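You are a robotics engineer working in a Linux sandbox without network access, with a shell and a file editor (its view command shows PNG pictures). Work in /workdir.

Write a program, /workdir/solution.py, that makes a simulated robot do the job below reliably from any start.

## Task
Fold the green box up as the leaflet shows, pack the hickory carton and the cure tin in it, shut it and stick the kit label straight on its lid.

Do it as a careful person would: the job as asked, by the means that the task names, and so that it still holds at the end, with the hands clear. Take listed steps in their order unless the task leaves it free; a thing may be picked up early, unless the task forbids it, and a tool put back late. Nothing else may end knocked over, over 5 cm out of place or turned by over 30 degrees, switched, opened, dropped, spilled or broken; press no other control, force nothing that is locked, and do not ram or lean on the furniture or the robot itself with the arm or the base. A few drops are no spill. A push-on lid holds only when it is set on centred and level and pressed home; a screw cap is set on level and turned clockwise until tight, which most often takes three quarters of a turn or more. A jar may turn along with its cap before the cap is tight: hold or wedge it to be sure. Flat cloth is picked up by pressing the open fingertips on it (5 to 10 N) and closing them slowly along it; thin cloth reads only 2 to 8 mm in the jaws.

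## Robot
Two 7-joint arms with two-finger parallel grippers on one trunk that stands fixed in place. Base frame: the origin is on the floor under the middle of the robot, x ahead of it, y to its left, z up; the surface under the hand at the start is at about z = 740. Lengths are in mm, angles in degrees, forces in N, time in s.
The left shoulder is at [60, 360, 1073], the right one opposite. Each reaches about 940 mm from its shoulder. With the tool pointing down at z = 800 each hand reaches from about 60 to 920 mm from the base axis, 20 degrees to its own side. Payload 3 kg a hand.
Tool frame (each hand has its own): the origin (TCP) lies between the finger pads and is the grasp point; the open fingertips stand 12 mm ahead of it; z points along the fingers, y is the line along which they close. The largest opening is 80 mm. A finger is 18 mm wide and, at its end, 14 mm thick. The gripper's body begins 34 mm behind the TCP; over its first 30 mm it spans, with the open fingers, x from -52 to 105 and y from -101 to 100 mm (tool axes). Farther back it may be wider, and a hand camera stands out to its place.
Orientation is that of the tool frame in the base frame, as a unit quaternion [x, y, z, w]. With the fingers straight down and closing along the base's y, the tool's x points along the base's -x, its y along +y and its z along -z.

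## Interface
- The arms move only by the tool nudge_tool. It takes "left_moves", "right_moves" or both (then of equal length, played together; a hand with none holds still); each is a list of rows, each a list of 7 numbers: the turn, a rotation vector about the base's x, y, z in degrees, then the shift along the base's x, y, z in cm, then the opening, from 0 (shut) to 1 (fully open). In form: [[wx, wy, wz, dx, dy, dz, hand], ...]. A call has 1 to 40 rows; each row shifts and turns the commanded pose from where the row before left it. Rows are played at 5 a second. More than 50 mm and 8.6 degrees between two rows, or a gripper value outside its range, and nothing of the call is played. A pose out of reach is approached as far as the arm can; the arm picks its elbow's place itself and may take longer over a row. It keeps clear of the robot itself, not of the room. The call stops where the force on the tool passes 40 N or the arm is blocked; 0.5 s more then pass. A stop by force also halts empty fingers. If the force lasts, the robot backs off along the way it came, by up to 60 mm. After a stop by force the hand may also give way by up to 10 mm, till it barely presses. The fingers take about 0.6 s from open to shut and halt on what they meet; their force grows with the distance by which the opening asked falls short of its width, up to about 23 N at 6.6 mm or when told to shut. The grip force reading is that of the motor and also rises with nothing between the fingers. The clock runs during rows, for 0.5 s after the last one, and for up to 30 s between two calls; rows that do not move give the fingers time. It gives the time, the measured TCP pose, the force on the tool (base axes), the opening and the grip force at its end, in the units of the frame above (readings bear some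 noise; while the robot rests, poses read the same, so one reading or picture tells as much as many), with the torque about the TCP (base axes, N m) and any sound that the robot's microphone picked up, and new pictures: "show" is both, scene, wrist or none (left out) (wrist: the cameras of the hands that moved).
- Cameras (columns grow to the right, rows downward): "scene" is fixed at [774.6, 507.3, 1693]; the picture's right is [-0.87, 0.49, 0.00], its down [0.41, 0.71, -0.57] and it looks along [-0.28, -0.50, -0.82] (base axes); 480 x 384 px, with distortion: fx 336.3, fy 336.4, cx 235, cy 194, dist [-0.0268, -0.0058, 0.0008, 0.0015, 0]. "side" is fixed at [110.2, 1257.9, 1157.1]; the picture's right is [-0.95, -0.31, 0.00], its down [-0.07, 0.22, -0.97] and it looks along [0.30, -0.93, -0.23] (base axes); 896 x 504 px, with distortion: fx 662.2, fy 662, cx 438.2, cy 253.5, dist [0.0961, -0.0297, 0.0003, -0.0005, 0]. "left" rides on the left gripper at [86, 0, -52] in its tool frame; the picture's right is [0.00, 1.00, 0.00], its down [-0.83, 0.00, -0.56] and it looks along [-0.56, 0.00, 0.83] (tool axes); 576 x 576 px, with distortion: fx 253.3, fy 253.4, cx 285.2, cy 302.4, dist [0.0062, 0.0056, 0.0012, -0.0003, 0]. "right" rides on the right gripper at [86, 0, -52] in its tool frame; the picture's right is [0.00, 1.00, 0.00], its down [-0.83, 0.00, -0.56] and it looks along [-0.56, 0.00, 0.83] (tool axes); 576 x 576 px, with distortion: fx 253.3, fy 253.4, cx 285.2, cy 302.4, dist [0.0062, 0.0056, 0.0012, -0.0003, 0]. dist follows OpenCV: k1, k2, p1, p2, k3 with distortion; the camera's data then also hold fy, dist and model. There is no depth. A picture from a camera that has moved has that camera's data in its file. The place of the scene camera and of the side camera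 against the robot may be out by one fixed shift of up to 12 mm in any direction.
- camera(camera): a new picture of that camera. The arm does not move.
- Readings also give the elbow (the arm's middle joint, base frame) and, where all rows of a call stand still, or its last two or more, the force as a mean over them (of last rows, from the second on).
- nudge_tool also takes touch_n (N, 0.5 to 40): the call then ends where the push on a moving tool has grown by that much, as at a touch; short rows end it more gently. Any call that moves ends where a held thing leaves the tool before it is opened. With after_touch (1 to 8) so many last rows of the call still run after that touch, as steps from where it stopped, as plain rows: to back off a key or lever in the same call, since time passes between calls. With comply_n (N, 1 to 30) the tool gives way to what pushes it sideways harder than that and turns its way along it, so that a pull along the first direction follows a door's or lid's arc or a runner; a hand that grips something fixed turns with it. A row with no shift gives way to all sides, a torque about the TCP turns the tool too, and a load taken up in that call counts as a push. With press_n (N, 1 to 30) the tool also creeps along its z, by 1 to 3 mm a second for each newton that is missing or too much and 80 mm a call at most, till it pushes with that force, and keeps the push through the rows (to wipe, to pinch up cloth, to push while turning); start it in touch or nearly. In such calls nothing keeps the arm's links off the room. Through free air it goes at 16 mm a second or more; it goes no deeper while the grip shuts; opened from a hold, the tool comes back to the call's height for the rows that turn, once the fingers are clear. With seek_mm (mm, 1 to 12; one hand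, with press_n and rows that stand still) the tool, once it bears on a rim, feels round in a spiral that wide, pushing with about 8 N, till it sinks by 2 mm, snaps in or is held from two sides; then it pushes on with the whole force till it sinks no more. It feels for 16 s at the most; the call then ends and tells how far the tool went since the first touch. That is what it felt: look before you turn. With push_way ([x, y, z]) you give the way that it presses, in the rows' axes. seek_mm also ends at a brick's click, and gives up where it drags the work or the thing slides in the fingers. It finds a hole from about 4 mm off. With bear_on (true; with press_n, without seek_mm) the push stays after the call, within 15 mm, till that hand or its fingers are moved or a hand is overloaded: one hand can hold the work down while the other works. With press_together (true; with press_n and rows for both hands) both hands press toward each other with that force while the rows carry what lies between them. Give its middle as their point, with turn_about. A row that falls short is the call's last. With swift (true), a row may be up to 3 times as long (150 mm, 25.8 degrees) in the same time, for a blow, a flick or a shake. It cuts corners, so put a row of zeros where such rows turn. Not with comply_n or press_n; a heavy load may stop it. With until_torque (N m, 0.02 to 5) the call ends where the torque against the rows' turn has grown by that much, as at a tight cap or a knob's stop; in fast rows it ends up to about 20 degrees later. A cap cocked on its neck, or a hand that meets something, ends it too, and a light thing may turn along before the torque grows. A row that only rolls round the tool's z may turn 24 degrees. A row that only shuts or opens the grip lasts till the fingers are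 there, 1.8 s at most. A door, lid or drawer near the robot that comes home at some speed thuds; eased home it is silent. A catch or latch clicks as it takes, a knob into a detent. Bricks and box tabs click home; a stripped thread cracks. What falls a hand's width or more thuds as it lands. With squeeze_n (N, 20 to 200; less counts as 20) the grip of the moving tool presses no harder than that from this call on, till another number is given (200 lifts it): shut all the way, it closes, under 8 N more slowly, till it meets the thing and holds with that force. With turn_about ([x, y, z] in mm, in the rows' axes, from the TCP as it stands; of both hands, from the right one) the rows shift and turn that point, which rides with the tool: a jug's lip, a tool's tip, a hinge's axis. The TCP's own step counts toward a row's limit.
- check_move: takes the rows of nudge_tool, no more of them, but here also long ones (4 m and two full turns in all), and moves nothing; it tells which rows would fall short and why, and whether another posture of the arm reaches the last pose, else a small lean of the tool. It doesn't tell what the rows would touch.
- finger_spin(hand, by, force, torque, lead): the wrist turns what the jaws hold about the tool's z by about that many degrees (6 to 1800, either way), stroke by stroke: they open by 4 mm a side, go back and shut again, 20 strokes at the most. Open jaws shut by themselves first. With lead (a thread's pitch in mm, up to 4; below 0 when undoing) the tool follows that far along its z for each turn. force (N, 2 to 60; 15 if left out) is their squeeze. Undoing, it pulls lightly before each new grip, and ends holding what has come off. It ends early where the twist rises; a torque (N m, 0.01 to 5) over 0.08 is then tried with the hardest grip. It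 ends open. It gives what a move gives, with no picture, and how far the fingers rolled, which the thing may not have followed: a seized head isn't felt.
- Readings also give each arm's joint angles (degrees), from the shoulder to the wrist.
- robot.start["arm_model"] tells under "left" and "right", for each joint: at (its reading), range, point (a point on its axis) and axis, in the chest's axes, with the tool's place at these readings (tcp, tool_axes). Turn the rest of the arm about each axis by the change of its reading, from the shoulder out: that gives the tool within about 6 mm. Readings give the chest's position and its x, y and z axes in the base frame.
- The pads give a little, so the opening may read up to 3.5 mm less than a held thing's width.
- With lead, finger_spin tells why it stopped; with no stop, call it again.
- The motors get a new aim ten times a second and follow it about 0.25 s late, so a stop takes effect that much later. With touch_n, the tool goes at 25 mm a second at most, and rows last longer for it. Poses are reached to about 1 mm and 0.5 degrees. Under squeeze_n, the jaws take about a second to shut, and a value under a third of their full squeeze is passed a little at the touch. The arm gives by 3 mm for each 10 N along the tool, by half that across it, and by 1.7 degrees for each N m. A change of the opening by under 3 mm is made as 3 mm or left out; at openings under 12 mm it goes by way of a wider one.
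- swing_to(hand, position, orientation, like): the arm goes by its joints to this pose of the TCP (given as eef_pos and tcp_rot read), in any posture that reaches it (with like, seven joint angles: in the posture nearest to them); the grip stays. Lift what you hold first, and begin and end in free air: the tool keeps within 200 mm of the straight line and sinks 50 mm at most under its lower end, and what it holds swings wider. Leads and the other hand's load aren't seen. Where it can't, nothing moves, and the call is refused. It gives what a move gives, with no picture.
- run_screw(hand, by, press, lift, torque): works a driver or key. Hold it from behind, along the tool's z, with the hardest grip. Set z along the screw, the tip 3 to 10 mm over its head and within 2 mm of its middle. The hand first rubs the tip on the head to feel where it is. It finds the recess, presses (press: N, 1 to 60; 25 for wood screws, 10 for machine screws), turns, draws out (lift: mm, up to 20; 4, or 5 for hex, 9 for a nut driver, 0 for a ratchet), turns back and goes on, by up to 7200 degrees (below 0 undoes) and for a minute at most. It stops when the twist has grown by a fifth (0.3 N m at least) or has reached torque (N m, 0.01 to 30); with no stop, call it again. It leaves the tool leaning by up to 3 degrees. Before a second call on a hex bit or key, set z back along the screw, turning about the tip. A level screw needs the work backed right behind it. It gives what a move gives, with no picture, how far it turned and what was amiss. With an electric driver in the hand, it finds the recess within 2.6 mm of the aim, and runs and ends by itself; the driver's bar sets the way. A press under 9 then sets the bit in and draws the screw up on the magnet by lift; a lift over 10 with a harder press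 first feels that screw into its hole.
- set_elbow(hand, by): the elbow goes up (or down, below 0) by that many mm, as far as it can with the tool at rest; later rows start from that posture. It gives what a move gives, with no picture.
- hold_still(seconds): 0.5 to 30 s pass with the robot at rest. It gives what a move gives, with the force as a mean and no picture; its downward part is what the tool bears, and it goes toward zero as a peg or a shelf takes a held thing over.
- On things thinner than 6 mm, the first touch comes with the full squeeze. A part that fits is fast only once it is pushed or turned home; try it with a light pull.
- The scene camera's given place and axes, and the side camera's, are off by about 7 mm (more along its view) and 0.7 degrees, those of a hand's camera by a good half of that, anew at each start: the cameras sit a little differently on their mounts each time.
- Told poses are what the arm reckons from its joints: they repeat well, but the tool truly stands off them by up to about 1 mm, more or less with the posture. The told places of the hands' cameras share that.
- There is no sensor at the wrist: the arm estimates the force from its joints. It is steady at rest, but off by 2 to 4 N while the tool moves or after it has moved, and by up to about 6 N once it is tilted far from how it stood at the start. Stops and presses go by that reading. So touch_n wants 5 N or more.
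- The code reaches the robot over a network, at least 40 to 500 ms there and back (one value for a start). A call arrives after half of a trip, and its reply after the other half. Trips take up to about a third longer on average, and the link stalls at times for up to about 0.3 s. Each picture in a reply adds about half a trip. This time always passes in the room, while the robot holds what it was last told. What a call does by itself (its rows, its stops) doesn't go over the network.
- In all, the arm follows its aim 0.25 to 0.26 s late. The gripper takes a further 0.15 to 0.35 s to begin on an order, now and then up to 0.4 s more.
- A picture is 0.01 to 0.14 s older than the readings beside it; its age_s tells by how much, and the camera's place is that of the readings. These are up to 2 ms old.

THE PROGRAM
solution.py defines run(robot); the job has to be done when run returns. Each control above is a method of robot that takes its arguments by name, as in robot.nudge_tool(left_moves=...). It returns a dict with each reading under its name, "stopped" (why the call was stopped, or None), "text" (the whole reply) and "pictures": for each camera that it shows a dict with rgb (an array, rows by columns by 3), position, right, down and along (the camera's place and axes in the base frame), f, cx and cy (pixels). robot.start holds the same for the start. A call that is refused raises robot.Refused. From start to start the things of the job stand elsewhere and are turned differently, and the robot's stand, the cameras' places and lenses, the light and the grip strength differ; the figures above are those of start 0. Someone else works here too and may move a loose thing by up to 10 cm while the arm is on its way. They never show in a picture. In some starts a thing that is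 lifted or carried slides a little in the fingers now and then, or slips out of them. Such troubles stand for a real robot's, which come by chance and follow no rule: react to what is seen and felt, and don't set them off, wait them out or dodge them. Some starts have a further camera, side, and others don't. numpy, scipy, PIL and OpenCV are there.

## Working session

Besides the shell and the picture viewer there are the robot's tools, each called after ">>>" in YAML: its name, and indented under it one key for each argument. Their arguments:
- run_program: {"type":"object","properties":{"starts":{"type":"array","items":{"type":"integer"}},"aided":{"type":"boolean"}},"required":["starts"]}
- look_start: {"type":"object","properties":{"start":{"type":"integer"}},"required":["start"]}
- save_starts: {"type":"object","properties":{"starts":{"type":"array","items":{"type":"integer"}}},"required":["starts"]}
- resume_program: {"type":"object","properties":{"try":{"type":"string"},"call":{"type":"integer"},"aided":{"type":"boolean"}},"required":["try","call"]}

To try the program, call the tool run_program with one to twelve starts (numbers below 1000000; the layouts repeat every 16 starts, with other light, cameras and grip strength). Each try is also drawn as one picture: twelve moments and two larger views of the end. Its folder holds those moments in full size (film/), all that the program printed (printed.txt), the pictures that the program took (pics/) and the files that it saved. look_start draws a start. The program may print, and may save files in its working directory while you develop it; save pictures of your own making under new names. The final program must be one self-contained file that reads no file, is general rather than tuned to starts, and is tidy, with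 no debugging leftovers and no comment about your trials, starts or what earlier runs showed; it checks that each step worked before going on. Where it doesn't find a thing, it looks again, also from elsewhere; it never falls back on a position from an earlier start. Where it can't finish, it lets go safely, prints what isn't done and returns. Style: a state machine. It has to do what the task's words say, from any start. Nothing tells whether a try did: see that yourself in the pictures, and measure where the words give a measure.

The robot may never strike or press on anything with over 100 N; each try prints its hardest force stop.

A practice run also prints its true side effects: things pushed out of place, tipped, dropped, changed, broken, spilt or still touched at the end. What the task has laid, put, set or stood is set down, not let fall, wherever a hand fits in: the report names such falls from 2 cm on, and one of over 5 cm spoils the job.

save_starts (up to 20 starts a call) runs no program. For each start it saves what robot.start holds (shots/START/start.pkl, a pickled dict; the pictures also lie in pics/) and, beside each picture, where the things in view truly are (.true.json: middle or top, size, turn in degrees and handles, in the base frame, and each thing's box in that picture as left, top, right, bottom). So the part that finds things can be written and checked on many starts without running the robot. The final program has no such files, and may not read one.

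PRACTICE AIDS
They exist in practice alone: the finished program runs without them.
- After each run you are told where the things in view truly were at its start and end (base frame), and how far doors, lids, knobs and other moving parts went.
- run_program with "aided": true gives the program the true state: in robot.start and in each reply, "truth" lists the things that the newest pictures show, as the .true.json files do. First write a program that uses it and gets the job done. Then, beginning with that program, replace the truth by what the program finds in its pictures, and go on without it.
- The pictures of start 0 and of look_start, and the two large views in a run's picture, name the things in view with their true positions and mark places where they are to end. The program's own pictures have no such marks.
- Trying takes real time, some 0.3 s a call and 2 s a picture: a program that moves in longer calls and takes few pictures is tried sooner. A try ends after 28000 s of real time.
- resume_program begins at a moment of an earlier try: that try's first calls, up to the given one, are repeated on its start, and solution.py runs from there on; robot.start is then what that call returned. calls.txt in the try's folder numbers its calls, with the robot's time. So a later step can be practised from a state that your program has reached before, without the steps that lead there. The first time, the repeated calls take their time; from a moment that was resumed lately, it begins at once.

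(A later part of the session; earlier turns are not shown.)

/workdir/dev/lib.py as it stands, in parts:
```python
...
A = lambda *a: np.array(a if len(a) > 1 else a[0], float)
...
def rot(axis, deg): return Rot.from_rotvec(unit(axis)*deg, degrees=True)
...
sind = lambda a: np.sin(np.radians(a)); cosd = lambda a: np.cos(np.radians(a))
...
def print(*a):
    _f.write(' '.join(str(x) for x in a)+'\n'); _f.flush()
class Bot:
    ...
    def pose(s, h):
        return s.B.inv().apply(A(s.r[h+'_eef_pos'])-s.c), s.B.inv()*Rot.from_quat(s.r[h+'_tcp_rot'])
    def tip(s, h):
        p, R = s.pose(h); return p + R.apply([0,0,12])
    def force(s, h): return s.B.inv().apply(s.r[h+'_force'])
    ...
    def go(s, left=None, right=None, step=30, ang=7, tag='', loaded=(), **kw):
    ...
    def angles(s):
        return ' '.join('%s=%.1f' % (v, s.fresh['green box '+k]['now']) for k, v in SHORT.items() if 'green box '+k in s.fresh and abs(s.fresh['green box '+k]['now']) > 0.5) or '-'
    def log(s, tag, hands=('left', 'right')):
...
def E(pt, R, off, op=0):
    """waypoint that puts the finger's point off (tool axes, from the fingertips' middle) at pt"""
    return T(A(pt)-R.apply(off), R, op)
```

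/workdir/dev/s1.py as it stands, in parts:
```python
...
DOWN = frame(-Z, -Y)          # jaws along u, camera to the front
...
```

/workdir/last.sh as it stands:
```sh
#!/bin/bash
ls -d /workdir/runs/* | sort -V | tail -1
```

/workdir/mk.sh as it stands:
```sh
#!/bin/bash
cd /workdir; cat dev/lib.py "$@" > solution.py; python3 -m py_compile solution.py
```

>>> run_program:
  starts: [13]
  aided: true

```text
start 13: the program ran to its end; ended at 75 s after 33 calls; force stops 0; side effects: ck box right inner is still touched; picture: runs/029_start13/film.png
truly, at the start (base frame, mm): green box middle [557.0, 101.0, 741.0], turned -84.0 degrees; hickory carton middle [721.0, 413.0, 750.0], turned -80.0 degrees; green box inside top [561.0, 101.0, 743.0], turned -84.0 degrees; cure tin middle [501.0, 439.0, 750.0], turned 119.0 degrees; kit label middle [673.0, -256.0, 815.0], turned -63.0 degrees; green box right wall top middle [577.0, -75.0, 741.0], turned to 0.0 degrees (shut 90.0, open 0.0); green box right inner wall middle [581.0, -110.0, 741.0], turned to 0.0 degrees (shut 90.0, open 0.0); green box right outer wall middle [573.0, -40.0, 741.0], turned to 0.0 degrees (shut 90.0, open 0.0); green box right front ear middle [475.0, -44.0, 741.0], turned to -0.0 degrees (shut 90.0, open 0.0); green box right back ear middle [669.0, -23.0, 741.0], turned to 0.0 degrees (shut 90.0, open 0.0); label feeder middle [697.0, -245.0, 777.0], turned -63.0 degrees; green box front wall middle [459.0, 90.0, 741.0], turned to 0.0 degrees (shut 90.0, open 0.0); green box back wall middle [656.0, 111.0, 741.0], turned to -0.0 degrees (shut 90.0, open 0.0); green box left inner wall middle [534.0, 311.0, 741.0], turned to 0.0 degrees (shut 90.0, open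 0.0); green box right lid wing middle [767.0, 2.0, 741.0], turned to 0.0 degrees (shut 90.0, open 0.0); green box left wall top middle [538.0, 276.0, 741.0], turned to 0.0 degrees (shut 90.0, open 0.0)
truly, at the end (base frame, mm): green box middle [515.0, 104.0, 742.0], turned -74.0 degrees; hickory carton middle [721.0, 413.0, 750.0], turned -80.0 degrees; green box inside top [518.0, 105.0, 743.0], turned -74.0 degrees; cure tin middle [501.0, 439.0, 750.0], turned 119.0 degrees; kit label middle [673.0, -256.0, 815.0], turned -63.0 degrees; green box right inner wall middle [571.0, -100.0, 741.0], turned to 0.0 degrees (shut 90.0, open 0.0); green box right wall top middle [562.0, -66.0, 741.0], turned to -0.0 degrees (shut 90.0, open 0.0); green box right outer wall middle [552.0, -32.0, 741.0], turned to -0.0 degrees (shut 90.0, open 0.0); green box right front ear middle [457.0, -52.0, 742.0], turned to 0.3 degrees (shut 90.0, open 0.0); green box right back ear middle [645.0, 0.0, 742.0], turned to 0.0 degrees (shut 90.0, open 0.0); label feeder middle [697.0, -245.0, 777.0], turned -63.0 degrees; green box right lid wing middle [738.0, 40.0, 742.0], turned to 0.0 degrees (shut 90.0, open 0.0); green box front wall middle [419.0, 78.0, 742.0], turned to 0.1 degrees (shut 90.0, open 0.0); green box back wall middle [610.0, 131.0, 742.0], turned to -0.0 degrees (shut 90.0, open 0.0); green box left front ear middle [384.0, 208.0, 742.0], turned to 0.3 degrees (shut 90.0, open 0.0); green box lid middle [704.0, 157.0, 742.0], turned to 0.0 degrees (shut 90.0, open 0.0)
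truly, parts that move: green box right wall top turns from 90 (shut) to 0 (open) degrees: 0 at the start, 0 to 0 on the way, -0 at the end; green box right inner wall turns from 90 (shut) to 0 (open) degrees: 0 at the start, 0 to 0 on the way, 0 at the end; green box right outer wall turns from 90 (shut) to 0 (open) degrees: 0 at the start, 0 to 0.5 on the way, -0 at the end; green box right front ear turns from 90 (shut) to 0 (open) degrees: -0 at the start, -0 to 0.3 on the way, 0.3 at the end; green box right back ear turns from 90 (shut) to 0 (open) degrees: 0 at the start, 0 to 0 on the way, 0 at the end; green box front wall turns from 90 (shut) to 0 (open) degrees: 0 at the start, 0 to 0.1 on the way, 0.1 at the end; green box back wall turns from 90 (shut) to 0 (open) degrees: -0 at the start, -0 to -0 on the way, -0 at the end; green box left inner wall turns from 90 (shut) to 0 (open) degrees: 0 at the start, 0 to 0 on the way, 0 at the end
```

```bash
cd /workdir; R=$(./last.sh); echo $R; cut -c1-260 $R/log.txt
```

```text
/workdir/runs/029_start13
frame [557.0 101.0 740.0] [-0.0 -0.0 -83.8]
#1  t=4 | l tip[575.3 210.8 9.5] F[-0.7 -0.9 1.1] M[310 -270 -170] g0.0/16 | r tip[539.4 -9.1 10.5] F[-0.3 1.5 0.3] M[-110 -130 50] g0.0/12 ## - box [557.0 101.0 1.0] yaw -84 tilt 0
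#2 near t=5 | l tip[574.7 211.9 3.1] F[-1.5 0.7 2.7] M[-40 -310 -110] g0.0/16 | r tip[538.6 -9.7 3.4] F[0.1 0.4 1.9] M[-100 80 -50] g0.0/12 ## - box [557.0 101.0 1.0] yaw -84 tilt 0
#3 press t=7 | l tip[574.7 211.9 3.0] F[-2.5 0.8 6.4] M[-40 -300 -90] g0.0/16 | r tip[538.7 -9.7 3.3] F[-1.6 -0.5 7.4] M[-190 150 -10] g0.0/12 ## - box [557.0 101.0 1.0] yaw -84 tilt 0
#4 drag t=10 | l tip[469.4 210.7 3.3] F[4.6 0.3 8.7] M[170 90 30] g0.0/17 | r tip[506.2 -10.4 3.2] F[4.0 -0.8 7.7] M[-90 10 70] g0.0/12 ## - box [509.0 104.0 1.0] yaw -75 tilt 0
#5  t=13 | l tip[467.3 210.7 113.5] F[0.0 -0.9 -0.5] M[190 -260 60] g0.0/16 | r tip[502.9 -10.4 113.4] F[-1.0 1.8 -1.4] M[-140 -120 90] g0.0/12 ## - box [509.0 104.0 2.0] yaw -75 tilt 0
frame [509.0 104.0 740.0] [-0.0 -0.0 -74.9]
#6  t=17 | l tip[-19.8 75.7 100.3] F[0.7 -0.3 1.0] M[362 78 -20] g80.0/0 | r tip[32.2 -149.0 110.7] F[-0.3 0.7 0.6] M[-52 34 100] g0.0/12 ## - box [0.0 0.0 2.0] yaw -75 tilt 0
#7  t=18 | l tip[-20.8 54.4 14.1] F[0.9 0.9 0.4] M[170 16 -100] g80.0/0 ## - box [0.0 0.0 2.0] yaw -75 tilt 0
#8 touch card t=20 | l tip[-20.2 54.7 8.0] F[1.6 0.1 1.6] M[194 299 40] g80.0/0 TOUCH ## - box [1.0 -0.3 1.0] yaw -75 tilt 0
#9 bear t=22 | l tip[-20.1 54.7 7.7] F[-2.8 -6.3 21.0] M[99 366 40] g80.0/0 ## - box [1.2 0.7 2.0] yaw -75 tilt 0
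frame [510.0 103.0 740.0] [-0.0 -0.0 -74.9]
#10  t=24 | r tip[22.4 -150.9 8.7] F[-2.0 0.1 0.0] M[34 -216 80] g0.0/12 ## - box [0.0 0.0 2.0] yaw -75 tilt 0
#11 push t=26 | r tip[22.1 -139.2 0.9] F[1.9 -9.0 1.6] M[-1 -196 -90] g0.0/12 ## - box [0.1 4.1 2.0] yaw -75 tilt 0
#12 arc t=30 | r tip[22.0 -117.3 43.4] F[-2.1 -0.4 -1.3] M[41 -270 40] g0.0/12 ## - box [0.3 5.1 2.0] yaw -74 tilt 0
#13 off t=33 | r tip[31.3 -145.4 7.1] F[-1.1 -0.4 0.0] M[9 -116 80] g0.0/12 ## - box [0.3 5.1 2.0] yaw -74 tilt 0
#14 over t=38 | r tip[32.2 -39.1 43.5] F[-0.9 -0.3 0.4] M[-62 -117 80] g0.0/12 ## - box [0.3 5.1 2.0] yaw -74 tilt 0
#15 back t=41 | r tip[31.9 -137.8 105.2] F[-2.1 0.3 -1.7] M[51 -231 -30] g0.0/11 ## - box [0.3 5.1 2.0] yaw -74 tilt 0
#16 free t=43 | l tip[-21.3 65.3 120.9] F[1.9 0.3 -1.1] M[8 339 30] g80.0/0 ## - box [0.1 4.1 1.0] yaw -74 tilt 0
#17  t=47 | l tip[39.1 328.2 120.0] F[0.6 -1.0 2.0] M[354 121 -100] g0.0/15 | r tip[221.8 0.6 129.3] F[-1.0 -0.0 -0.1] M[96 -181 -20] g79.6/0 || left hand out of reach, approached as far as the arm can: row 13 (row 13: the arm is stretched; short by 6.0 mm and
#18  t=48 | r tip[221.5 -0.4 14.5] F[-0.4 -0.7 0.0] M[-18 -67 80] g79.6/0 ## - box [0.1 4.1 1.0] yaw -74 tilt 0
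#19 touch card t=51 | r tip[221.6 0.2 5.3] F[-0.7 -0.0 0.2] M[-70 -146 100] g79.6/0 TOUCH ## - box [0.1 4.1 2.0] yaw -74 tilt 0
#20 bear t=53 | r tip[221.6 0.3 4.8] F[0.7 -7.4 18.9] M[-204 -296 110] g79.6/0 ## - box [0.1 4.1 2.0] yaw -74 tilt 0
frame [514.0 104.0 740.0] [-0.0 -0.0 -73.8]
#21  t=54 | l tip[44.4 323.5 101.9] F[0.7 -1.1 1.0] M[317 53 90] g0.0/14 || left hand out of reach, approached as far as the arm can: row 1 (row 1: the arm is stretched; short by 19.0 mm and 0.0 degrees) ## - box [0.0 0.0 2.0] yaw -74 tilt 0
#22 push t=56 | l tip[43.9 324.5 86.9] F[1.4 -0.2 0.4] M[294 81 40] g0.0/15 || left hand out of reach, approached as far as the arm can: row 5 (row 5: the arm is stretched; short by 5.0 mm and 0.0 degrees) ## - box [0.0 0.0 2.0] yaw -74 tilt 0
#23 arc t=58 | l tip[43.4 320.4 129.0] F[0.4 0.3 0.4] M[270 -36 -250] g0.0/15 ## - box [0.0 0.0 2.0] yaw -74 tilt 0
#24 arc t=60 | l tip[43.7 308.8 171.2] F[1.4 1.1 1.3] M[180 228 -110] g0.0/16 ## - box [0.0 0.0 2.0] yaw -74 tilt 0
#25 arc t=62 | l tip[43.5 290.4 211.2] F[0.7 -0.3 0.1] M[254 123 -110] g0.0/16 ## - box [0.0 0.0 2.0] yaw -74 tilt 0
#26 arc t=64 | l tip[43.4 265.3 245.5] F[1.0 -1.9 1.0] M[404 101 -20] g0.0/15 ## - box [0.0 0.0 2.0] yaw -74 tilt 0
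#27 arc t=66 | l tip[43.4 235.1 276.7] F[-0.1 0.5 0.5] M[46 17 -180] g0.0/15 ## - box [0.0 0.0 2.0] yaw -74 tilt 0
#28 arc t=68 | l tip[43.9 199.7 301.8] F[0.3 -0.1 0.3] M[374 141 -190] g0.0/16 ## - box [0.0 0.0 2.0] yaw -74 tilt 0
#29 arc t=69 | l tip[43.3 114.8 313.0] F[0.8 -0.0 0.7] M[232 192 20] g0.0/15 ## - box [0.0 0.0 2.0] yaw -74 tilt 0
#30 arc t=71 | l tip[43.7 36.7 307.9] F[0.5 -0.7 0.6] M[291 144 -120] g0.0/15 ## - box [0.3 1.0 2.0] yaw -74 tilt 0
#31 arc t=73 | l tip[44.3 -36.9 281.7] F[1.6 0.2 0.6] M[140 125 140] g0.0/15 ## - box [0.3 1.0 2.0] yaw -74 tilt 0
#32 arc t=74 | l tip[43.9 -97.4 230.9] F[0.9 -1.3 1.8] M[375 182 -70] g0.0/16 ## - box [0.3 1.0 2.0] yaw -74 tilt 0
```

```bash
cd /workdir; cat > dev/x.py <<'EOF'
def run(robot):
    b = Bot(robot); b.c = A(0,0,740)
    hs = ('left','right')
    def mv(d, turn=0, tag='', **kw):
        t = {h: b.cmd[h][0] if b.cmd.get(h) else b.pose(h)[0] for h in hs}; m = (t['left']+t['right'])/2
        b.go(**{h: [(m+A(d)+rot(Z,turn).apply(t[h]-m),)] for h in hs}, loaded=hs, tag=tag, **kw)
    mv((0,0,-1.5), tag='down')
    mv((-20,0,0), step=2, tag='slow')
    mv((-20,0,0), step=2, tag='slow')
    mv((20,0,0), step=2, tag='slow')
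    mv((20,0,0), step=2, tag='slow')
    mv((-40,0,0), step=10, tag='fast')
    mv((40,0,0), step=10, tag='fast')
    mv((0,-20,0), step=5, tag='side')
    mv((0,20,0), step=5, tag='side')
    mv((0,0,0), 10, step=4, tag='turn')
    mv((0,0,0), -10, step=4, tag='turn')
    mv((0,0,-2), tag='down')
    mv((-40,0,0), step=10, tag='fast')
    mv((40,0,0), step=10, tag='fast')
    mv((0,0,0), 10, step=4, tag='turn')
    mv((0,0,0), -10, step=4, tag='turn')
EOF
./mk.sh dev/s1.py dev/x.py
```

```text
(no output)
```

>>> resume_program:
  try: "029_start13"
  call: 3
  aided: true

```text
start 13: the program ran to its end; ended at 39 s after 16 calls; force stops 2, the hardest at 40 N; side effects: none; picture: runs/030_start13/film.png
truly, at the start (base frame, mm): green box middle [557.0, 101.0, 741.0], turned -84.0 degrees; hickory carton middle [721.0, 413.0, 750.0], turned -80.0 degrees; green box inside top [561.0, 101.0, 743.0], turned -84.0 degrees; cure tin middle [501.0, 439.0, 750.0], turned 119.0 degrees; kit label middle [673.0, -256.0, 815.0], turned -63.0 degrees; green box right wall top middle [577.0, -75.0, 741.0], turned to 0.0 degrees (shut 90.0, open 0.0); green box right inner wall middle [581.0, -110.0, 741.0], turned to 0.0 degrees (shut 90.0, open 0.0); green box right outer wall middle [573.0, -40.0, 741.0], turned to 0.0 degrees (shut 90.0, open 0.0); green box right front ear middle [475.0, -44.0, 741.0], turned to -0.0 degrees (shut 90.0, open 0.0); green box right back ear middle [669.0, -23.0, 741.0], turned to 0.0 degrees (shut 90.0, open 0.0); label feeder middle [697.0, -245.0, 777.0], turned -63.0 degrees; green box front wall middle [459.0, 90.0, 741.0], turned to 0.0 degrees (shut 90.0, open 0.0); green box back wall middle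 [656.0, 111.0, 741.0], turned to -0.0 degrees (shut 90.0, open 0.0); green box left inner wall middle [534.0, 311.0, 741.0], turned to 0.0 degrees (shut 90.0, open 0.0); green box right lid wing middle [767.0, 2.0, 741.0], turned to 0.0 degrees (shut 90.0, open 0.0); green box left wall top middle [538.0, 276.0, 741.0], turned to 0.0 degrees (shut 90.0, open 0.0)
truly, at the end (base frame, mm): green box middle [520.0, 104.0, 741.0], turned -83.0 degrees; hickory carton middle [721.0, 413.0, 750.0], turned -80.0 degrees; green box inside top [524.0, 104.0, 743.0], turned -83.0 degrees; cure tin middle [501.0, 439.0, 750.0], turned 119.0 degrees; kit label middle [673.0, -256.0, 815.0], turned -63.0 degrees; green box right outer wall middle [538.0, -36.0, 741.0], turned to -0.0 degrees (shut 90.0, open 0.0); green box left outer wall middle [501.0, 244.0, 742.0], turned to 0.0 degrees (shut 90.0, open 0.0); green box left back ear middle [599.0, 250.0, 742.0], turned to 0.0 degrees (shut 90.0, open 0.0); green box right wall top middle [543.0, -71.0, 742.0], turned to 0.0 degrees (shut 90.0, open 0.0); green box right front ear middle [440.0, -43.0, 742.0], turned to 0.0 degrees (shut 90.0, open 0.0); green box left wall top middle [497.0, 279.0, 742.0], turned to 0.0 degrees (shut 90.0, open 0.0); green box right inner wall middle [547.0, -106.0, 742.0], turned to 0.0 degrees (shut 90.0, open 0.0); green box left inner wall middle [492.0, 314.0, 742.0], turned to 0.0 degrees (shut 90.0, open 0.0); green box back wall middle [618.0, 117.0, 742.0], turned to 0.0 degrees (shut 90.0, open 0.0); green box right back ear middle [634.0, -17.0, 742.0], turned to 0.0 degrees (shut 90.0, open 0.0); green box front wall middle [422.0, 91.0, 742.0], turned to 0.0 degrees (shut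 90.0, open 0.0)
truly, parts that move: green box right wall top turns from 90 (shut) to 0 (open) degrees: 0 at the start, 0 to 0 on the way, 0 at the end; green box right inner wall turns from 90 (shut) to 0 (open) degrees: 0 at the start, 0 to 0 on the way, 0 at the end; green box right outer wall turns from 90 (shut) to 0 (open) degrees: 0 at the start, 0 to 0 on the way, -0 at the end; green box right front ear turns from 90 (shut) to 0 (open) degrees: -0 at the start, -0 to -0 on the way, 0 at the end; green box right back ear turns from 90 (shut) to 0 (open) degrees: 0 at the start, 0 to 0 on the way, 0 at the end; green box front wall turns from 90 (shut) to 0 (open) degrees: 0 at the start, 0 to 0 on the way, 0 at the end; green box back wall turns from 90 (shut) to 0 (open) degrees: -0 at the start, -0 to -0 on the way, 0 at the end; green box left inner wall turns from 90 (shut) to 0 (open) degrees: 0 at the start, 0 to 0 on the way, 0 at the end
```

```bash
cd /workdir; R=$(./last.sh); echo $R; sed -E 's/ M\[[^]]*\] g[0-9.]*\/[0-9]*//g' $R/log.txt | cut -c1-260
```

```text
/workdir/runs/030_start13
#1 down t=8 | l tip[574.9 211.7 3.2] F[-4.1 1.6 11.1] | r tip[538.6 -9.9 3.3] F[-3.2 -1.7 11.8] ## - box [557.0 101.0 1.0] yaw -84 tilt 0
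#2 slow t=11 | l tip[557.5 212.0 3.3] F[3.4 0.6 7.9] | r tip[521.8 -9.7 3.2] F[3.5 -1.0 10.9] ## - box [543.0 101.0 1.0] yaw -84 tilt 0
#3 slow t=14 | l tip[537.0 211.9 3.3] F[4.4 1.0 7.3] | r tip[501.6 -9.6 3.3] F[5.1 -0.5 9.6] ## - box [526.0 101.0 1.0] yaw -84 tilt 0
#4 slow t=17 | l tip[554.1 211.7 3.1] F[-5.9 -0.1 12.2] | r tip[517.5 -8.4 3.2] F[-7.1 0.6 14.9] ## - box [540.0 102.0 1.0] yaw -84 tilt 0
#5 slow t=20 | l tip[574.4 211.8 2.9] F[-6.0 0.6 13.9] | r tip[537.8 -8.7 3.4] F[-5.2 0.9 13.6] ## - box [557.0 102.0 1.0] yaw -84 tilt 0
#6 fast t=22 | l tip[537.1 212.4 3.1] F[5.1 1.0 9.8] | r tip[502.4 -10.2 3.3] F[4.5 -1.3 9.0] ## - box [526.0 102.0 1.0] yaw -84 tilt 0
#7 fast t=23 | l tip[546.5 211.9 3.1] F[-0.1 -2.6 2.4] | r tip[511.4 -9.5 3.5] F[-0.3 0.9 0.8] STOP: stopped in row 3 (left hand): the force on the tool passed its limit at 40 N (the readings are from after the stop); the commanded pose is now the measured one
#8 side t=25 | l tip[547.0 191.7 3.3] F[0.1 1.8 5.3] | r tip[511.1 -28.6 3.5] F[0.4 0.1 -0.1] ## - box [534.0 95.0 1.0] yaw -83 tilt 0
#9 side t=26 | l tip[547.4 211.9 3.3] F[0.0 -4.9 3.9] | r tip[511.1 -8.9 3.5] F[-0.8 2.2 -1.0] ## - box [533.0 103.0 1.0] yaw -84 tilt 0
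#10 turn t=28 | l tip[527.3 213.2 3.2] F[0.4 0.6 3.6] | r tip[530.2 -9.7 3.2] F[-1.7 1.7 2.7] ## - box [528.0 104.0 1.0] yaw -82 tilt 0
#11 turn t=30 | l tip[547.2 212.1 3.1] F[-2.6 -0.5 3.2] | r tip[511.6 -8.9 3.3] F[-0.4 1.9 0.6] ## - box [529.0 103.0 1.0] yaw -83 tilt 0
#12 down t=31 | l tip[547.2 212.1 3.0] F[-2.6 -1.5 5.5] | r tip[511.6 -8.9 3.2] F[-1.4 1.2 3.8] ## - box [529.0 103.0 1.0] yaw -83 tilt 0
#13 fast t=33 | l tip[508.9 211.9 3.1] F[3.5 1.0 7.6] | r tip[471.2 -9.3 3.4] F[3.0 -0.2 2.8] ## - box [504.0 103.0 2.0] yaw -83 tilt 0
#14 fast t=35 | l tip[543.6 212.0 3.1] F[-1.3 -1.1 1.3] | r tip[506.7 -8.8 3.4] F[0.4 0.3 0.4] STOP: stopped in row 5 (left hand): the force on the tool passed its limit at 40 N (the readings are from after the stop); the commanded pose is now the measured one
#15 turn t=37 | l tip[524.8 213.7 3.2] F[0.1 -0.1 1.4] | r tip[526.6 -9.3 3.5] F[-0.7 2.0 0.7] ## - box [520.0 104.0 1.0] yaw -82 tilt 0
#16 turn t=39 | l tip[543.6 211.7 3.3] F[-1.3 0.1 -1.3] | r tip[506.6 -8.2 3.4] F[0.0 1.3 -0.2] ## - box [520.0 104.0 1.0] yaw -83 tilt 0
```

```bash
cd /workdir; cat > dev/x.py <<'EOF'
def run(robot):
    b = Bot(robot); b.c = A(0,0,740)
    hs = ('left','right')
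    def mv(d, turn=0, tag='', **kw):
        t = {h: b.pose(h)[0] for h in hs}; m = (t['left']+t['right'])/2
        b.go(**{h: [(m+A(d)*f+rot(Z,turn*f).apply(t[h]-m),) for f in (.25,.5,.75,1)] for h in hs}, tag=tag, **kw)
    for n, st in ((5,4),(10,4),(16,4),(10,9)):
        mv((0,0,0), 30, step=st, press_n=n, tag='turn n%d s%d' % (n,st))
        mv((0,0,0), -30, step=st, press_n=n, tag='turn')
        mv((-40,0,0), step=st, press_n=n, tag='in')
        mv((40,0,0), step=st, press_n=n, tag='out')
EOF
./mk.sh dev/s1.py dev/x.py; cat > lg.sh <<'EOF'
#!/bin/bash
R=$(/workdir/last.sh); echo $R; sed -E 's/ M\[[^]]*\]//g; s/ \(the readings are from after.*measured one//' $R/log.txt | cut -c1-${1:-250}; grep -v '^$' $R/printed.txt | tail -${2:-8}
EOF
chmod +x lg.sh
```

```text
(no output)
```

>>> resume_program:
  try: "029_start13"
  call: 3
  aided: true

```text
start 13: the program ran to its end; ended at 58 s after 16 calls; force stops 3, the hardest at 40 N; side effects: ck box is still touched; ck box back is still touched; ck box right side is still touched; ck box left side is still touched; picture: runs/031_start13/film.png
truly, at the start (base frame, mm): green box middle [557.0, 101.0, 741.0], turned -84.0 degrees; hickory carton middle [721.0, 413.0, 750.0], turned -80.0 degrees; green box inside top [561.0, 101.0, 743.0], turned -84.0 degrees; cure tin middle [501.0, 439.0, 750.0], turned 119.0 degrees; kit label middle [673.0, -256.0, 815.0], turned -63.0 degrees; green box right wall top middle [577.0, -75.0, 741.0], turned to 0.0 degrees (shut 90.0, open 0.0); green box right inner wall middle [581.0, -110.0, 741.0], turned to 0.0 degrees (shut 90.0, open 0.0); green box right outer wall middle [573.0, -40.0, 741.0], turned to 0.0 degrees (shut 90.0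, open 0.0); green box right front ear middle [475.0, -44.0, 741.0], turned to -0.0 degrees (shut 90.0, open 0.0); green box right back ear middle [669.0, -23.0, 741.0], turned to 0.0 degrees (shut 90.0, open 0.0); label feeder middle [697.0, -245.0, 777.0], turned -63.0 degrees; green box front wall middle [459.0, 90.0, 741.0], turned to 0.0 degrees (shut 90.0, open 0.0); green box back wall middle [656.0, 111.0, 741.0], turned to -0.0 degrees (shut 90.0, open 0.0); green box left inner wall middle [534.0, 311.0, 741.0], turned to 0.0 degrees (shut 90.0, open 0.0); green box right lid wing middle [767.0, 2.0, 741.0], turned to 0.0 degrees (shut 90.0, open 0.0); green box left wall top middle [538.0, 276.0, 741.0], turned to 0.0 degrees (shut 90.0, open 0.0)
truly, at the end (base frame, mm): green box middle [490.0, 90.0, 741.0], turned -64.0 degrees; hickory carton middle [721.0, 413.0, 750.0], turned -80.0 degrees; green box inside top [494.0, 92.0, 743.0], turned -64.0 degrees; cure tin middle [501.0, 439.0, 750.0], turned 119.0 degrees; kit label middle [673.0, -256.0, 815.0], turned -63.0 degrees; green box right outer wall middle [553.0, -36.0, 741.0], turned to -0.0 degrees (shut 90.0, open 0.0); green box left back ear middle [518.0, 254.0, 742.0], turned to 0.0 degrees (shut 90.0, open 0.0); green box left outer wall middle [427.0, 216.0, 742.0], turned to 0.0 degrees (shut 90.0, open 0.0); green box right wall top middle [569.0, -68.0, 742.0], turned to 0.0 degrees (shut 90.0, open 0.0); green box right back ear middle [638.0, 13.0, 742.0], turned to 0.0 degrees (shut 90.0, open 0.0); green box left wall top middle [411.0, 248.0, 742.0], turned to 0.0 degrees (shut 90.0, open 0.0); green box right inner wall middle [585.0, -100.0, 742.0], turned to -0.0 degrees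 (shut 90.0, open 0.0); green box back wall middle [579.0, 134.0, 741.0], turned to 0.0 degrees (shut 90.0, open 0.0); green box left inner wall middle [396.0, 280.0, 742.0], turned to 0.0 degrees (shut 90.0, open 0.0); green box right front ear middle [463.0, -74.0, 742.0], turned to 0.0 degrees (shut 90.0, open 0.0); green box left lid wing middle [613.0, 287.0, 742.0], turned to 0.0 degrees (shut 90.0, open 0.0)
truly, parts that move: green box right wall top turns from 90 (shut) to 0 (open) degrees: 0 at the start, 0 to 0.1 on the way, 0 at the end; green box right inner wall turns from 90 (shut) to 0 (open) degrees: 0 at the start, 0 to 0 on the way, -0 at the end; green box right outer wall turns from 90 (shut) to 0 (open) degrees: 0 at the start, 0 to 0 on the way, -0 at the end; green box right front ear turns from 90 (shut) to 0 (open) degrees: -0 at the start, -0 to -0 on the way, 0 at the end; green box right back ear turns from 90 (shut) to 0 (open) degrees: 0 at the start, 0 to 0 on the way, 0 at the end; green box front wall turns from 90 (shut) to 0 (open) degrees: 0 at the start, 0 to 0 on the way, 0 at the end; green box back wall turns from 90 (shut) to 0 (open) degrees: -0 at the start, -0 to -0 on the way, 0 at the end; green box left inner wall turns from 90 (shut) to 0 (open) degrees: 0 at the start, 0 to 0 on the way, 0 at the end
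```

```bash
cd /workdir; ./lg.sh
```

```text
/workdir/runs/031_start13
#1 turn n5 s4 t=11 | l tip[517.1 206.8 3.1] F[3.1 -0.2 5.8] g0.0/16 | r tip[596.6 -4.2 3.4] F[-2.3 0.2 6.2] g0.0/13 ## - box [552.0 100.0 1.0] yaw -71 tilt 0
#2 turn t=15 | l tip[574.3 211.7 3.1] F[-2.8 0.9 4.6] g0.0/16 | r tip[539.9 -10.2 3.6] F[3.2 0.6 5.4] g0.0/12 ## - box [543.0 101.0 1.0] yaw -88 tilt 0
#3 in t=19 | l tip[534.9 211.8 3.1] F[1.4 1.0 4.9] g0.0/16 | r tip[499.4 -10.0 3.2] F[2.2 -0.1 5.9] g0.0/12 ## - box [515.0 101.0 1.0] yaw -89 tilt 0
#4 out t=22 | l tip[574.5 211.9 3.2] F[-2.3 -0.4 4.2] g0.0/16 | r tip[538.4 -9.3 3.3] F[-2.5 1.9 4.8] g0.0/12 ## - box [535.0 102.0 1.0] yaw -89 tilt 0
#5 turn n10 s4 t=26 | l tip[519.5 206.9 3.0] F[3.7 -0.7 9.6] g0.0/16 | r tip[595.5 -4.2 3.4] F[-3.7 0.1 9.1] g0.0/12 ## - box [534.0 96.0 1.0] yaw -70 tilt 0
#6 turn t=30 | l tip[569.2 212.3 3.3] F[-0.7 0.0 -0.2] g1.0/0 | r tip[550.0 -10.8 3.2] F[0.0 2.0 0.6] g0.0/12 STOP: stopped in row 16 (left hand): the force on the tool passed its limit at 40 N ## - box [523.0 102.0 1.0] yaw -86 tilt 0
#7 in t=34 | l tip[531.9 212.4 3.0] F[4.0 1.0 10.0] g0.0/0 | r tip[512.9 -10.6 3.2] F[4.3 -1.2 8.3] g0.0/12 ## - box [491.0 103.0 1.0] yaw -87 tilt 0
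#8 out t=37 | l tip[569.0 212.1 3.3] F[-4.6 0.2 9.7] g0.0/0 | r tip[548.7 -9.4 3.3] F[-4.5 1.6 8.2] g0.0/12 ## - box [518.0 102.0 1.0] yaw -84 tilt 0
#9 turn n16 s4 t=41 | l tip[516.7 203.6 3.1] F[7.0 4.3 16.4] g0.0/0 | r tip[604.7 0.5 3.2] F[-7.4 -2.2 16.5] g0.0/12 ## - box [524.0 91.0 1.0] yaw -63 tilt 0
#10 turn t=43 | l tip[522.8 204.8 3.3] F[-1.1 -1.2 4.0] g0.0/0 | r tip[598.4 -1.9 3.6] F[0.2 1.2 0.8] g0.0/12 STOP: stopped in row 5 (left hand): the force on the tool passed its limit at 40 N ## - box [522.0 92.0 1.0] yaw -65 tilt 0
#11 in t=46 | l tip[488.2 204.8 3.0] F[4.8 3.1 17.8] g0.0/0 | r tip[567.3 -3.7 3.1] F[10.0 -2.2 15.5] g0.0/12 ## - box [493.0 91.0 1.0] yaw -66 tilt 0
#12 out t=48 | l tip[490.9 204.8 3.2] F[-0.8 -0.7 0.6] g0.0/0 | r tip[568.7 -3.8 3.5] F[-0.1 0.3 3.1] g0.0/12 STOP: stopped in row 4 (left hand): the force on the tool passed its limit at 40 N ## - box [494.0 91.0 1.0] yaw -66 tilt 0
#13 turn n10 s9 t=50 | l tip[444.0 171.8 3.2] F[1.1 4.1 11.1] g0.0/0 | r tip[615.2 28.6 3.2] F[-1.6 -2.4 7.2] g0.0/12 ## - box [508.0 91.0 1.0] yaw -48 tilt 0
#14 turn t=53 | l tip[490.3 203.4 3.1] F[-4.4 -4.4 6.0] g0.0/0 | r tip[570.3 -0.9 3.2] F[1.9 4.2 8.8] g0.0/11 ## - box [493.0 91.0 1.0] yaw -64 tilt 0
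#15 in t=55 | l tip[452.8 204.8 3.1] F[4.4 1.0 9.0] g0.0/0 | r tip[531.7 -3.8 3.5] F[5.1 -0.7 8.0] g0.0/12 ## - box [461.0 90.0 1.0] yaw -65 tilt 0
#16 out t=58 | l tip[490.5 204.5 3.4] F[-2.1 0.9 2.6] g0.0/0 | r tip[566.8 -1.9 3.4] F[-3.0 1.8 7.1] g0.0/12 ## - box [490.0 90.0 1.0] yaw -64 tilt 0
```

```bash
cd /workdir; cat > dev/x.py <<'EOF'
def run(robot):
    b = Bot(robot); b.c = A(510,103,740); b.B = rot(Z,-74.9); U = 32
    log = b.log; b.log = lambda *a: None
    def setup(R):
        pts = [A(sx*9, sy*14, 0) for sx in (1,-1) for sy in (1,-1)]
        top = max(R.apply(t)[1] for t in pts); return np.mean([t for t in pts if R.apply(t)[1] > top-0.1], 0)
    R0 = rot(Z,20)*DOWN; toe = setup(R0)
    b.go(right=[E((U,-142,8), R0, toe)], step=40)
    b.go(right=[E((U,-142,-4), R0, toe)], step=2, touch_n=5); z0 = b.tip('right')[2]; log('touch', ['right'])
    b.go(right=[(None,)]*4, press_n=4); z0 = b.tip('right')[2]; log('press', ['right'])
    for yaw, dz, inter, st in ((20,0,8,3),(20,-0.5,8,3),(20,0.5,8,3),(20,0,8,1),(45,0,8,3),(45,-0.5,8,3),(90,0,8,3),(90,-0.5,8,3),(70,0,8,3),(20,-1,8,3),(0,-0.5,8,3),(20,0,8,3)):
        R0 = rot(Z,yaw)*DOWN; toe = setup(R0)
        b.go(right=[E((U,-140,5), R0, toe)], step=40)
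        ev = b.B.inv().apply(A(b.truth['green box']['centre'])-b.c)[1]
        P = lambda a, r: A(U, -65.6+min(ev,3)-r*cosd(a), z0+dz+r*sind(a))
        b.go(right=[E(P(0,68), R0, toe), (None,), E(P(0,66-inter), R0, toe), (None,)], step=4)
        t0, f0 = b.tip('right'), b.force('right')
        b.go(right=[E(P(a,66-inter), R0, toe) for a in np.arange(st,12.1,st)], step=4, loaded=['right'])
        print(yaw, dz, inter, st, 'tip', t0, 'F', f0, '-> F', b.force('right'), 'z %.1f' % b.tip('right')[2], b.angles(), 'ev %.1f' % ev, b.r['stopped'])
        b.go(right=[E(P(3,66-inter), R0, toe), E(P(2,74), R0, toe)], step=6, loaded=['right'])
EOF
./mk.sh dev/s1.py dev/x.py
```

```text
(no output)
```

>>> resume_program:
  try: "029_start13"
  call: 9
  aided: true

```text
start 13: the program ran to its end; ended at 113 s after 51 calls; force stops 33, the hardest at 57 N; side effects: ck box is still touched; picture: runs/032_start13/film.png
truly, at the start (base frame, mm): green box middle [557.0, 101.0, 741.0], turned -84.0 degrees; hickory carton middle [721.0, 413.0, 750.0], turned -80.0 degrees; green box inside top [561.0, 101.0, 743.0], turned -84.0 degrees; cure tin middle [501.0, 439.0, 750.0], turned 119.0 degrees; kit label middle [673.0, -256.0, 815.0], turned -63.0 degrees; green box right wall top middle [577.0, -75.0, 741.0], turned to 0.0 degrees (shut 90.0, open 0.0); green box right inner wall middle [581.0, -110.0, 741.0], turned to 0.0 degrees (shut 90.0, open 0.0); green box right outer wall middle [573.0, -40.0, 741.0], turned to 0.0 degrees (shut 90.0, open 0.0); green box right front ear middle [475.0, -44.0, 741.0], turned to -0.0 degrees (shut 90.0, open 0.0); green box right back ear middle [669.0, -23.0, 741.0], turned to 0.0 degrees (shut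 90.0, open 0.0); label feeder middle [697.0, -245.0, 777.0], turned -63.0 degrees; green box front wall middle [459.0, 90.0, 741.0], turned to 0.0 degrees (shut 90.0, open 0.0); green box back wall middle [656.0, 111.0, 741.0], turned to -0.0 degrees (shut 90.0, open 0.0); green box left inner wall middle [534.0, 311.0, 741.0], turned to 0.0 degrees (shut 90.0, open 0.0); green box right lid wing middle [767.0, 2.0, 741.0], turned to 0.0 degrees (shut 90.0, open 0.0); green box left wall top middle [538.0, 276.0, 741.0], turned to 0.0 degrees (shut 90.0, open 0.0)
truly, at the end (base frame, mm): green box middle [515.0, 105.0, 741.0], turned -75.0 degrees; hickory carton middle [721.0, 413.0, 750.0], turned -80.0 degrees; green box inside top [519.0, 106.0, 743.0], turned -75.0 degrees; cure tin middle [501.0, 439.0, 750.0], turned 119.0 degrees; kit label middle [673.0, -256.0, 815.0], turned -63.0 degrees; green box back wall middle [610.0, 131.0, 741.0], turned to 0.0 degrees (shut 90.0, open 0.0); green box front wall middle [419.0, 79.0, 742.0], turned to -0.0 degrees (shut 90.0, open 0.0); green box left back ear middle [574.0, 260.0, 742.0], turned to 0.0 degrees (shut 90.0, open 0.0); green box right front ear middle [456.0, -51.0, 742.0], turned to 0.0 degrees (shut 90.0, open 0.0); green box left outer wall middle [478.0, 241.0, 742.0], turned to 0.0 degrees (shut 90.0, open 0.0); green box lid middle [704.0, 156.0, 741.0], turned to -0.0 degrees (shut 90.0, open 0.0); green box right back ear middle [644.0, 0.0, 742.0], turned to 0.0 degrees (shut 90.0, open 0.0); green box left front ear middle [385.0, 209.0, 742.0], turned to 0.0 degrees (shut 90.0, open 0.0); green box left wall top middle [468.0, 275.0, 742.0], turned to 0.0 degrees (shut 90.0, open 0.0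); green box right outer wall middle [552.0, -31.0, 742.0], turned to 0.0 degrees (shut 90.0, open 0.0); green box left lid wing middle [674.0, 274.0, 742.0], turned to 0.0 degrees (shut 90.0, open 0.0)
truly, parts that move: green box right wall top turns from 90 (shut) to 0 (open) degrees: 0 at the start, 0 to 0 on the way, 0 at the end; green box right inner wall turns from 90 (shut) to 0 (open) degrees: 0 at the start, 0 to 0 on the way, 0 at the end; green box right outer wall turns from 90 (shut) to 0 (open) degrees: 0 at the start, 0 to 0 on the way, 0 at the end; green box right front ear turns from 90 (shut) to 0 (open) degrees: -0 at the start, -0 to -0 on the way, 0 at the end; green box right back ear turns from 90 (shut) to 0 (open) degrees: 0 at the start, 0 to 0 on the way, 0 at the end; green box front wall turns from 90 (shut) to 0 (open) degrees: 0 at the start, 0 to 0 on the way, -0 at the end; green box back wall turns from 90 (shut) to 0 (open) degrees: -0 at the start, -0 to -0 on the way, 0 at the end; green box left inner wall turns from 90 (shut) to 0 (open) degrees: 0 at the start, 0 to 0 on the way, 0 at the end
```

```bash
cd /workdir; ./lg.sh
```

```text
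/workdir/runs/032_start13
#2 touch t=26 | r tip[20.7 -155.5 -4.5] F[-0.4 0.7 -0.9] g0.0/12 ## - box [0.0 0.0 2.0] yaw -75 tilt 0
#3 press t=28 | r tip[21.4 -156.0 -11.0] F[-1.1 0.8 -0.8] g0.0/12 ## - box [0.0 0.0 2.0] yaw -75 tilt 0
20 0 8 3 tip [20.2 -150.7 0.2] F [-1.3 -2.1 3.6] -> F [-0.3 1.1 2.1] z 0.3 - ev 0.0 stopped in row 5 (right hand): the force on the tool passed its limit at 40 N
20 -0.5 8 3 tip [21.3 -150.2 0.4] F [-1.8 0.5 0.6] -> F [-1.2 -0.2 0.2] z 0.2 - ev 2.2 stopped in row 4 (right hand): the force on the tool passed its limit at 40 N
20 0.5 8 3 tip [20.1 -148.8 0.3] F [-0.9 1.0 3.8] -> F [-1.8 1.3 1.5] z 0.2 - ev 2.2 stopped in row 4 (right hand): the force on the tool passed its limit at 40 N
20 0 8 1 tip [21.7 -149.3 0.4] F [-0.7 1.0 1.1] -> F [-1.0 0.8 0.2] z 0.5 - ev 2.2 stopped in row 5 (right hand): the force on the tool passed its limit at 40 N
45 0 8 3 tip [29.4 -157.8 -7.4] F [-0.9 -5.7 1.9] -> F [-1.0 -3.6 0.1] z -6.9 - ev 3.2 stopped in row 6 (right hand): the force on the tool passed its limit at 47 N
45 -0.5 8 3 tip [29.2 -151.2 0.2] F [-2.2 2.2 0.7] -> F [0.2 -2.0 1.7] z 0.3 - ev 3.2 stopped in row 5 (right hand): the force on the tool passed its limit at 40 N
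90 0 8 3 tip [30.7 -149.4 0.4] F [-0.0 1.1 1.8] -> F [-1.2 0.7 0.1] z 0.4 - ev 4.4 stopped in row 6 (right hand): the force on the tool passed its limit at 40 N
90 -0.5 8 3 tip [31.4 -153.7 0.5] F [-0.9 1.3 1.7] -> F [-0.1 0.4 2.0] z 0.3 - ev 4.4 stopped in row 6 (right hand): the force on the tool passed its limit at 40 N
70 0 8 3 tip [35.6 -157.2 -7.8] F [0.3 -5.7 0.7] -> F [-1.0 -5.1 -0.3] z -7.6 - ev 4.4 stopped in row 6 (right hand): the force on the tool passed its limit at 45 N
20 -1 8 3 tip [20.8 -148.9 0.3] F [-2.2 0.5 1.3] -> F [-0.5 -0.2 -0.4] z 0.3 - ev 4.4 stopped in row 4 (right hand): the force on the tool passed its limit at 40 N
0 -0.5 8 3 tip [31.1 -145.1 0.3] F [-0.5 -0.7 1.8] -> F [0.1 0.3 -0.3] z 0.2 - ev 5.3 stopped in row 4 (right hand): the force on the tool passed its limit at 40 N
20 0 8 3 tip [21.1 -149.3 0.1] F [-1.0 -0.2 5.0] -> F [-0.9 0.0 0.3] z 0.5 - ev 5.3 stopped in row 5 (right hand): the force on the tool passed its limit at 40 N
```

```bash
cd /workdir; python3 - <<'EOF'
s=open('dev/x.py').read()
import re
a=s.index("    b.go(right=[E((U,-142,8)"); c=s.index("    for yaw, dz")
s=s[:a]+"    z0 = 0.3\n"+s[c:]
open('dev/x.py','w').write(s)
EOF
./mk.sh dev/s1.py dev/x.py
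```

```text
(no output)
```

>>> resume_program:
  try: "029_start13"
  call: 9
  aided: true

```text
start 13: the program ran to its end; ended at 116 s after 48 calls; force stops 0; side effects: ck box is still touched; picture: runs/033_start13/film.png
truly, at the start (base frame, mm): green box middle [557.0, 101.0, 741.0], turned -84.0 degrees; hickory carton middle [721.0, 413.0, 750.0], turned -80.0 degrees; green box inside top [561.0, 101.0, 743.0], turned -84.0 degrees; cure tin middle [501.0, 439.0, 750.0], turned 119.0 degrees; kit label middle [673.0, -256.0, 815.0], turned -63.0 degrees; green box right wall top middle [577.0, -75.0, 741.0], turned to 0.0 degrees (shut 90.0, open 0.0); green box right inner wall middle [581.0, -110.0, 741.0], turned to 0.0 degrees (shut 90.0, open 0.0); green box right outer wall middle [573.0, -40.0, 741.0], turned to 0.0 degrees (shut 90.0, open 0.0); green box right front ear middle [475.0, -44.0, 741.0], turned to -0.0 degrees (shut 90.0, open 0.0); green box right back ear middle [669.0, -23.0, 741.0], turned to 0.0 degrees (shut 90.0, open 0.0); label feeder middle [697.0, -245.0, 777.0], turned -63.0 degrees; green box front wall middle [459.0, 90.0, 741.0], turned to 0.0 degrees (shut 90.0, open 0.0); green box back wall middle [656.0, 111.0, 741.0], turned to -0.0 degrees (shut 90.0, open 0.0); green box left inner wall middle [534.0, 311.0, 741.0], turned to 0.0 degrees (shut 90.0, open 0.0); green box right lid wing middle [767.0, 2.0, 741.0], turned to 0.0 degrees (shut 90.0, open 0.0); green box left wall top middle [538.0, 276.0, 741.0], turned to 0.0 degrees (shut 90.0, open 0.0)
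truly, at the end (base frame, mm): green box middle [516.0, 103.0, 742.0], turned -74.0 degrees; hickory carton middle [721.0, 413.0, 750.0], turned -80.0 degrees; green box inside top [520.0, 105.0, 743.0], turned -74.0 degrees; cure tin middle [501.0, 439.0, 750.0], turned 119.0 degrees; kit label middle [673.0, -256.0, 815.0], turned -63.0 degrees; green box back wall middle [612.0, 131.0, 742.0], turned to 0.0 degrees (shut 90.0, open 0.0); green box front wall middle [421.0, 76.0, 742.0], turned to 0.9 degrees (shut 90.0, open 0.0); green box left back ear middle [573.0, 260.0, 742.0], turned to 0.0 degrees (shut 90.0, open 0.0); green box right front ear middle [459.0, -53.0, 742.0], turned to -0.0 degrees (shut 90.0, open 0.0); green box left outer wall middle [478.0, 239.0, 742.0], turned to 0.4 degrees (shut 90.0, open 0.0); green box lid middle [705.0, 157.0, 742.0], turned to -0.0 degrees (shut 90.0, open 0.0); green box right back ear middle [647.0, 1.0, 742.0], turned to 0.0 degrees (shut 90.0, open 0.0); green box left front ear middle [385.0, 206.0, 742.0], turned to -0.0 degrees (shut 90.0, open 0.0); green box left wall top middle [468.0, 274.0, 742.0], turned to 0.0 degrees (shut 90.0, open 0.0); green box left lid wing middle [673.0, 274.0, 742.0], turned to 0.0 degrees (shut 90.0, open 0.0); green box right outer wall middle [555.0, -32.0, 742.0], turned to 0.4 degrees (shut 90.0, open 0.0)
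truly, parts that move: green box right wall top turns from 90 (shut) to 0 (open) degrees: 0 at the start, 0 to 0 on the way, 0 at the end; green box right inner wall turns from 90 (shut) to 0 (open) degrees: 0 at the start, 0 to 0 on the way, 0 at the end; green box right outer wall turns from 90 (shut) to 0 (open) degrees: 0 at the start, 0 to 0.4 on the way, 0.4 at the end; green box right front ear turns from 90 (shut) to 0 (open) degrees: -0 at the start, -0 to -0 on the way, -0 at the end; green box right back ear turns from 90 (shut) to 0 (open) degrees: 0 at the start, 0 to 0 on the way, 0 at the end; green box front wall turns from 90 (shut) to 0 (open) degrees: 0 at the start, 0 to 3.4 on the way, 0.9 at the end; green box back wall turns from 90 (shut) to 0 (open) degrees: -0 at the start, -0 to 2.4 on the way, 0 at the end; green box left inner wall turns from 90 (shut) to 0 (open) degrees: 0 at the start, 0 to 0 on the way, 0 at the end
```

```bash
cd /workdir; ./lg.sh
```

```text
/workdir/runs/033_start13
20 0 8 3 tip [22.0 -140.9 0.4] F [1.0 -9.3 4.0] -> F [0.7 -6.9 -1.7] z 10.1 F=2.6 B=2.0 ev 0.0 None
20 -0.5 8 3 tip [22.5 -139.5 0.4] F [1.5 -12.8 5.1] -> F [1.8 -10.5 -1.9] z 9.7 F=3.1 B=2.0 ev 4.1 None
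20 0.5 8 3 tip [22.2 -138.4 0.4] F [1.3 -10.8 3.3] -> F [0.4 -9.0 -0.7] z 10.7 F=3.3 B=2.3 ev 5.1 None
20 0 8 1 tip [22.1 -138.3 0.4] F [1.5 -10.8 4.0] -> F [-0.2 -9.8 -1.0] z 10.1 F=3.1 B=2.0 ev 5.1 None
45 0 8 3 tip [28.6 -141.0 0.5] F [0.1 -8.9 2.8] -> F [-1.3 -7.1 -2.1] z 10.5 F=3.3 B=2.1 ev 5.1 None
45 -0.5 8 3 tip [27.9 -141.0 0.3] F [0.0 -9.5 5.4] -> F [-1.2 -10.0 -1.1] z 9.8 F=3.0 B=2.0 ev 5.1 None
90 0 8 3 tip [32.4 -138.5 0.5] F [2.4 -9.2 3.1] -> F [0.4 -8.9 -0.7] z 10.1 F=3.2 B=2.0 ev 6.1 None
90 -0.5 8 3 tip [31.1 -138.7 0.4] F [0.9 -10.8 5.4] -> F [-0.5 -9.9 -0.8] z 8.8 F=3.1 B=1.6 ev 6.1 None
70 0 8 3 tip [35.2 -140.1 0.4] F [0.7 -7.9 3.1] -> F [-1.6 -5.8 -1.5] z 11.4 F=3.4 B=2.4 ev 6.1 None
20 -1 8 3 tip [22.7 -137.6 0.6] F [-0.0 -11.6 7.6] -> F [-0.8 -8.3 -1.5] z 9.3 F=3.1 B=1.8 ev 6.1 None
0 -0.5 8 3 tip [32.1 -133.9 0.5] F [-0.5 -10.3 5.7] -> F [-0.7 -10.5 -1.7] z 9.7 F=3.0 B=2.1 ev 5.8 None
20 0 8 3 tip [22.1 -137.1 0.6] F [0.1 -6.6 1.2] -> F [0.2 -6.8 -1.4] z 10.6 F=3.3 B=2.2 ev 5.8 None
```

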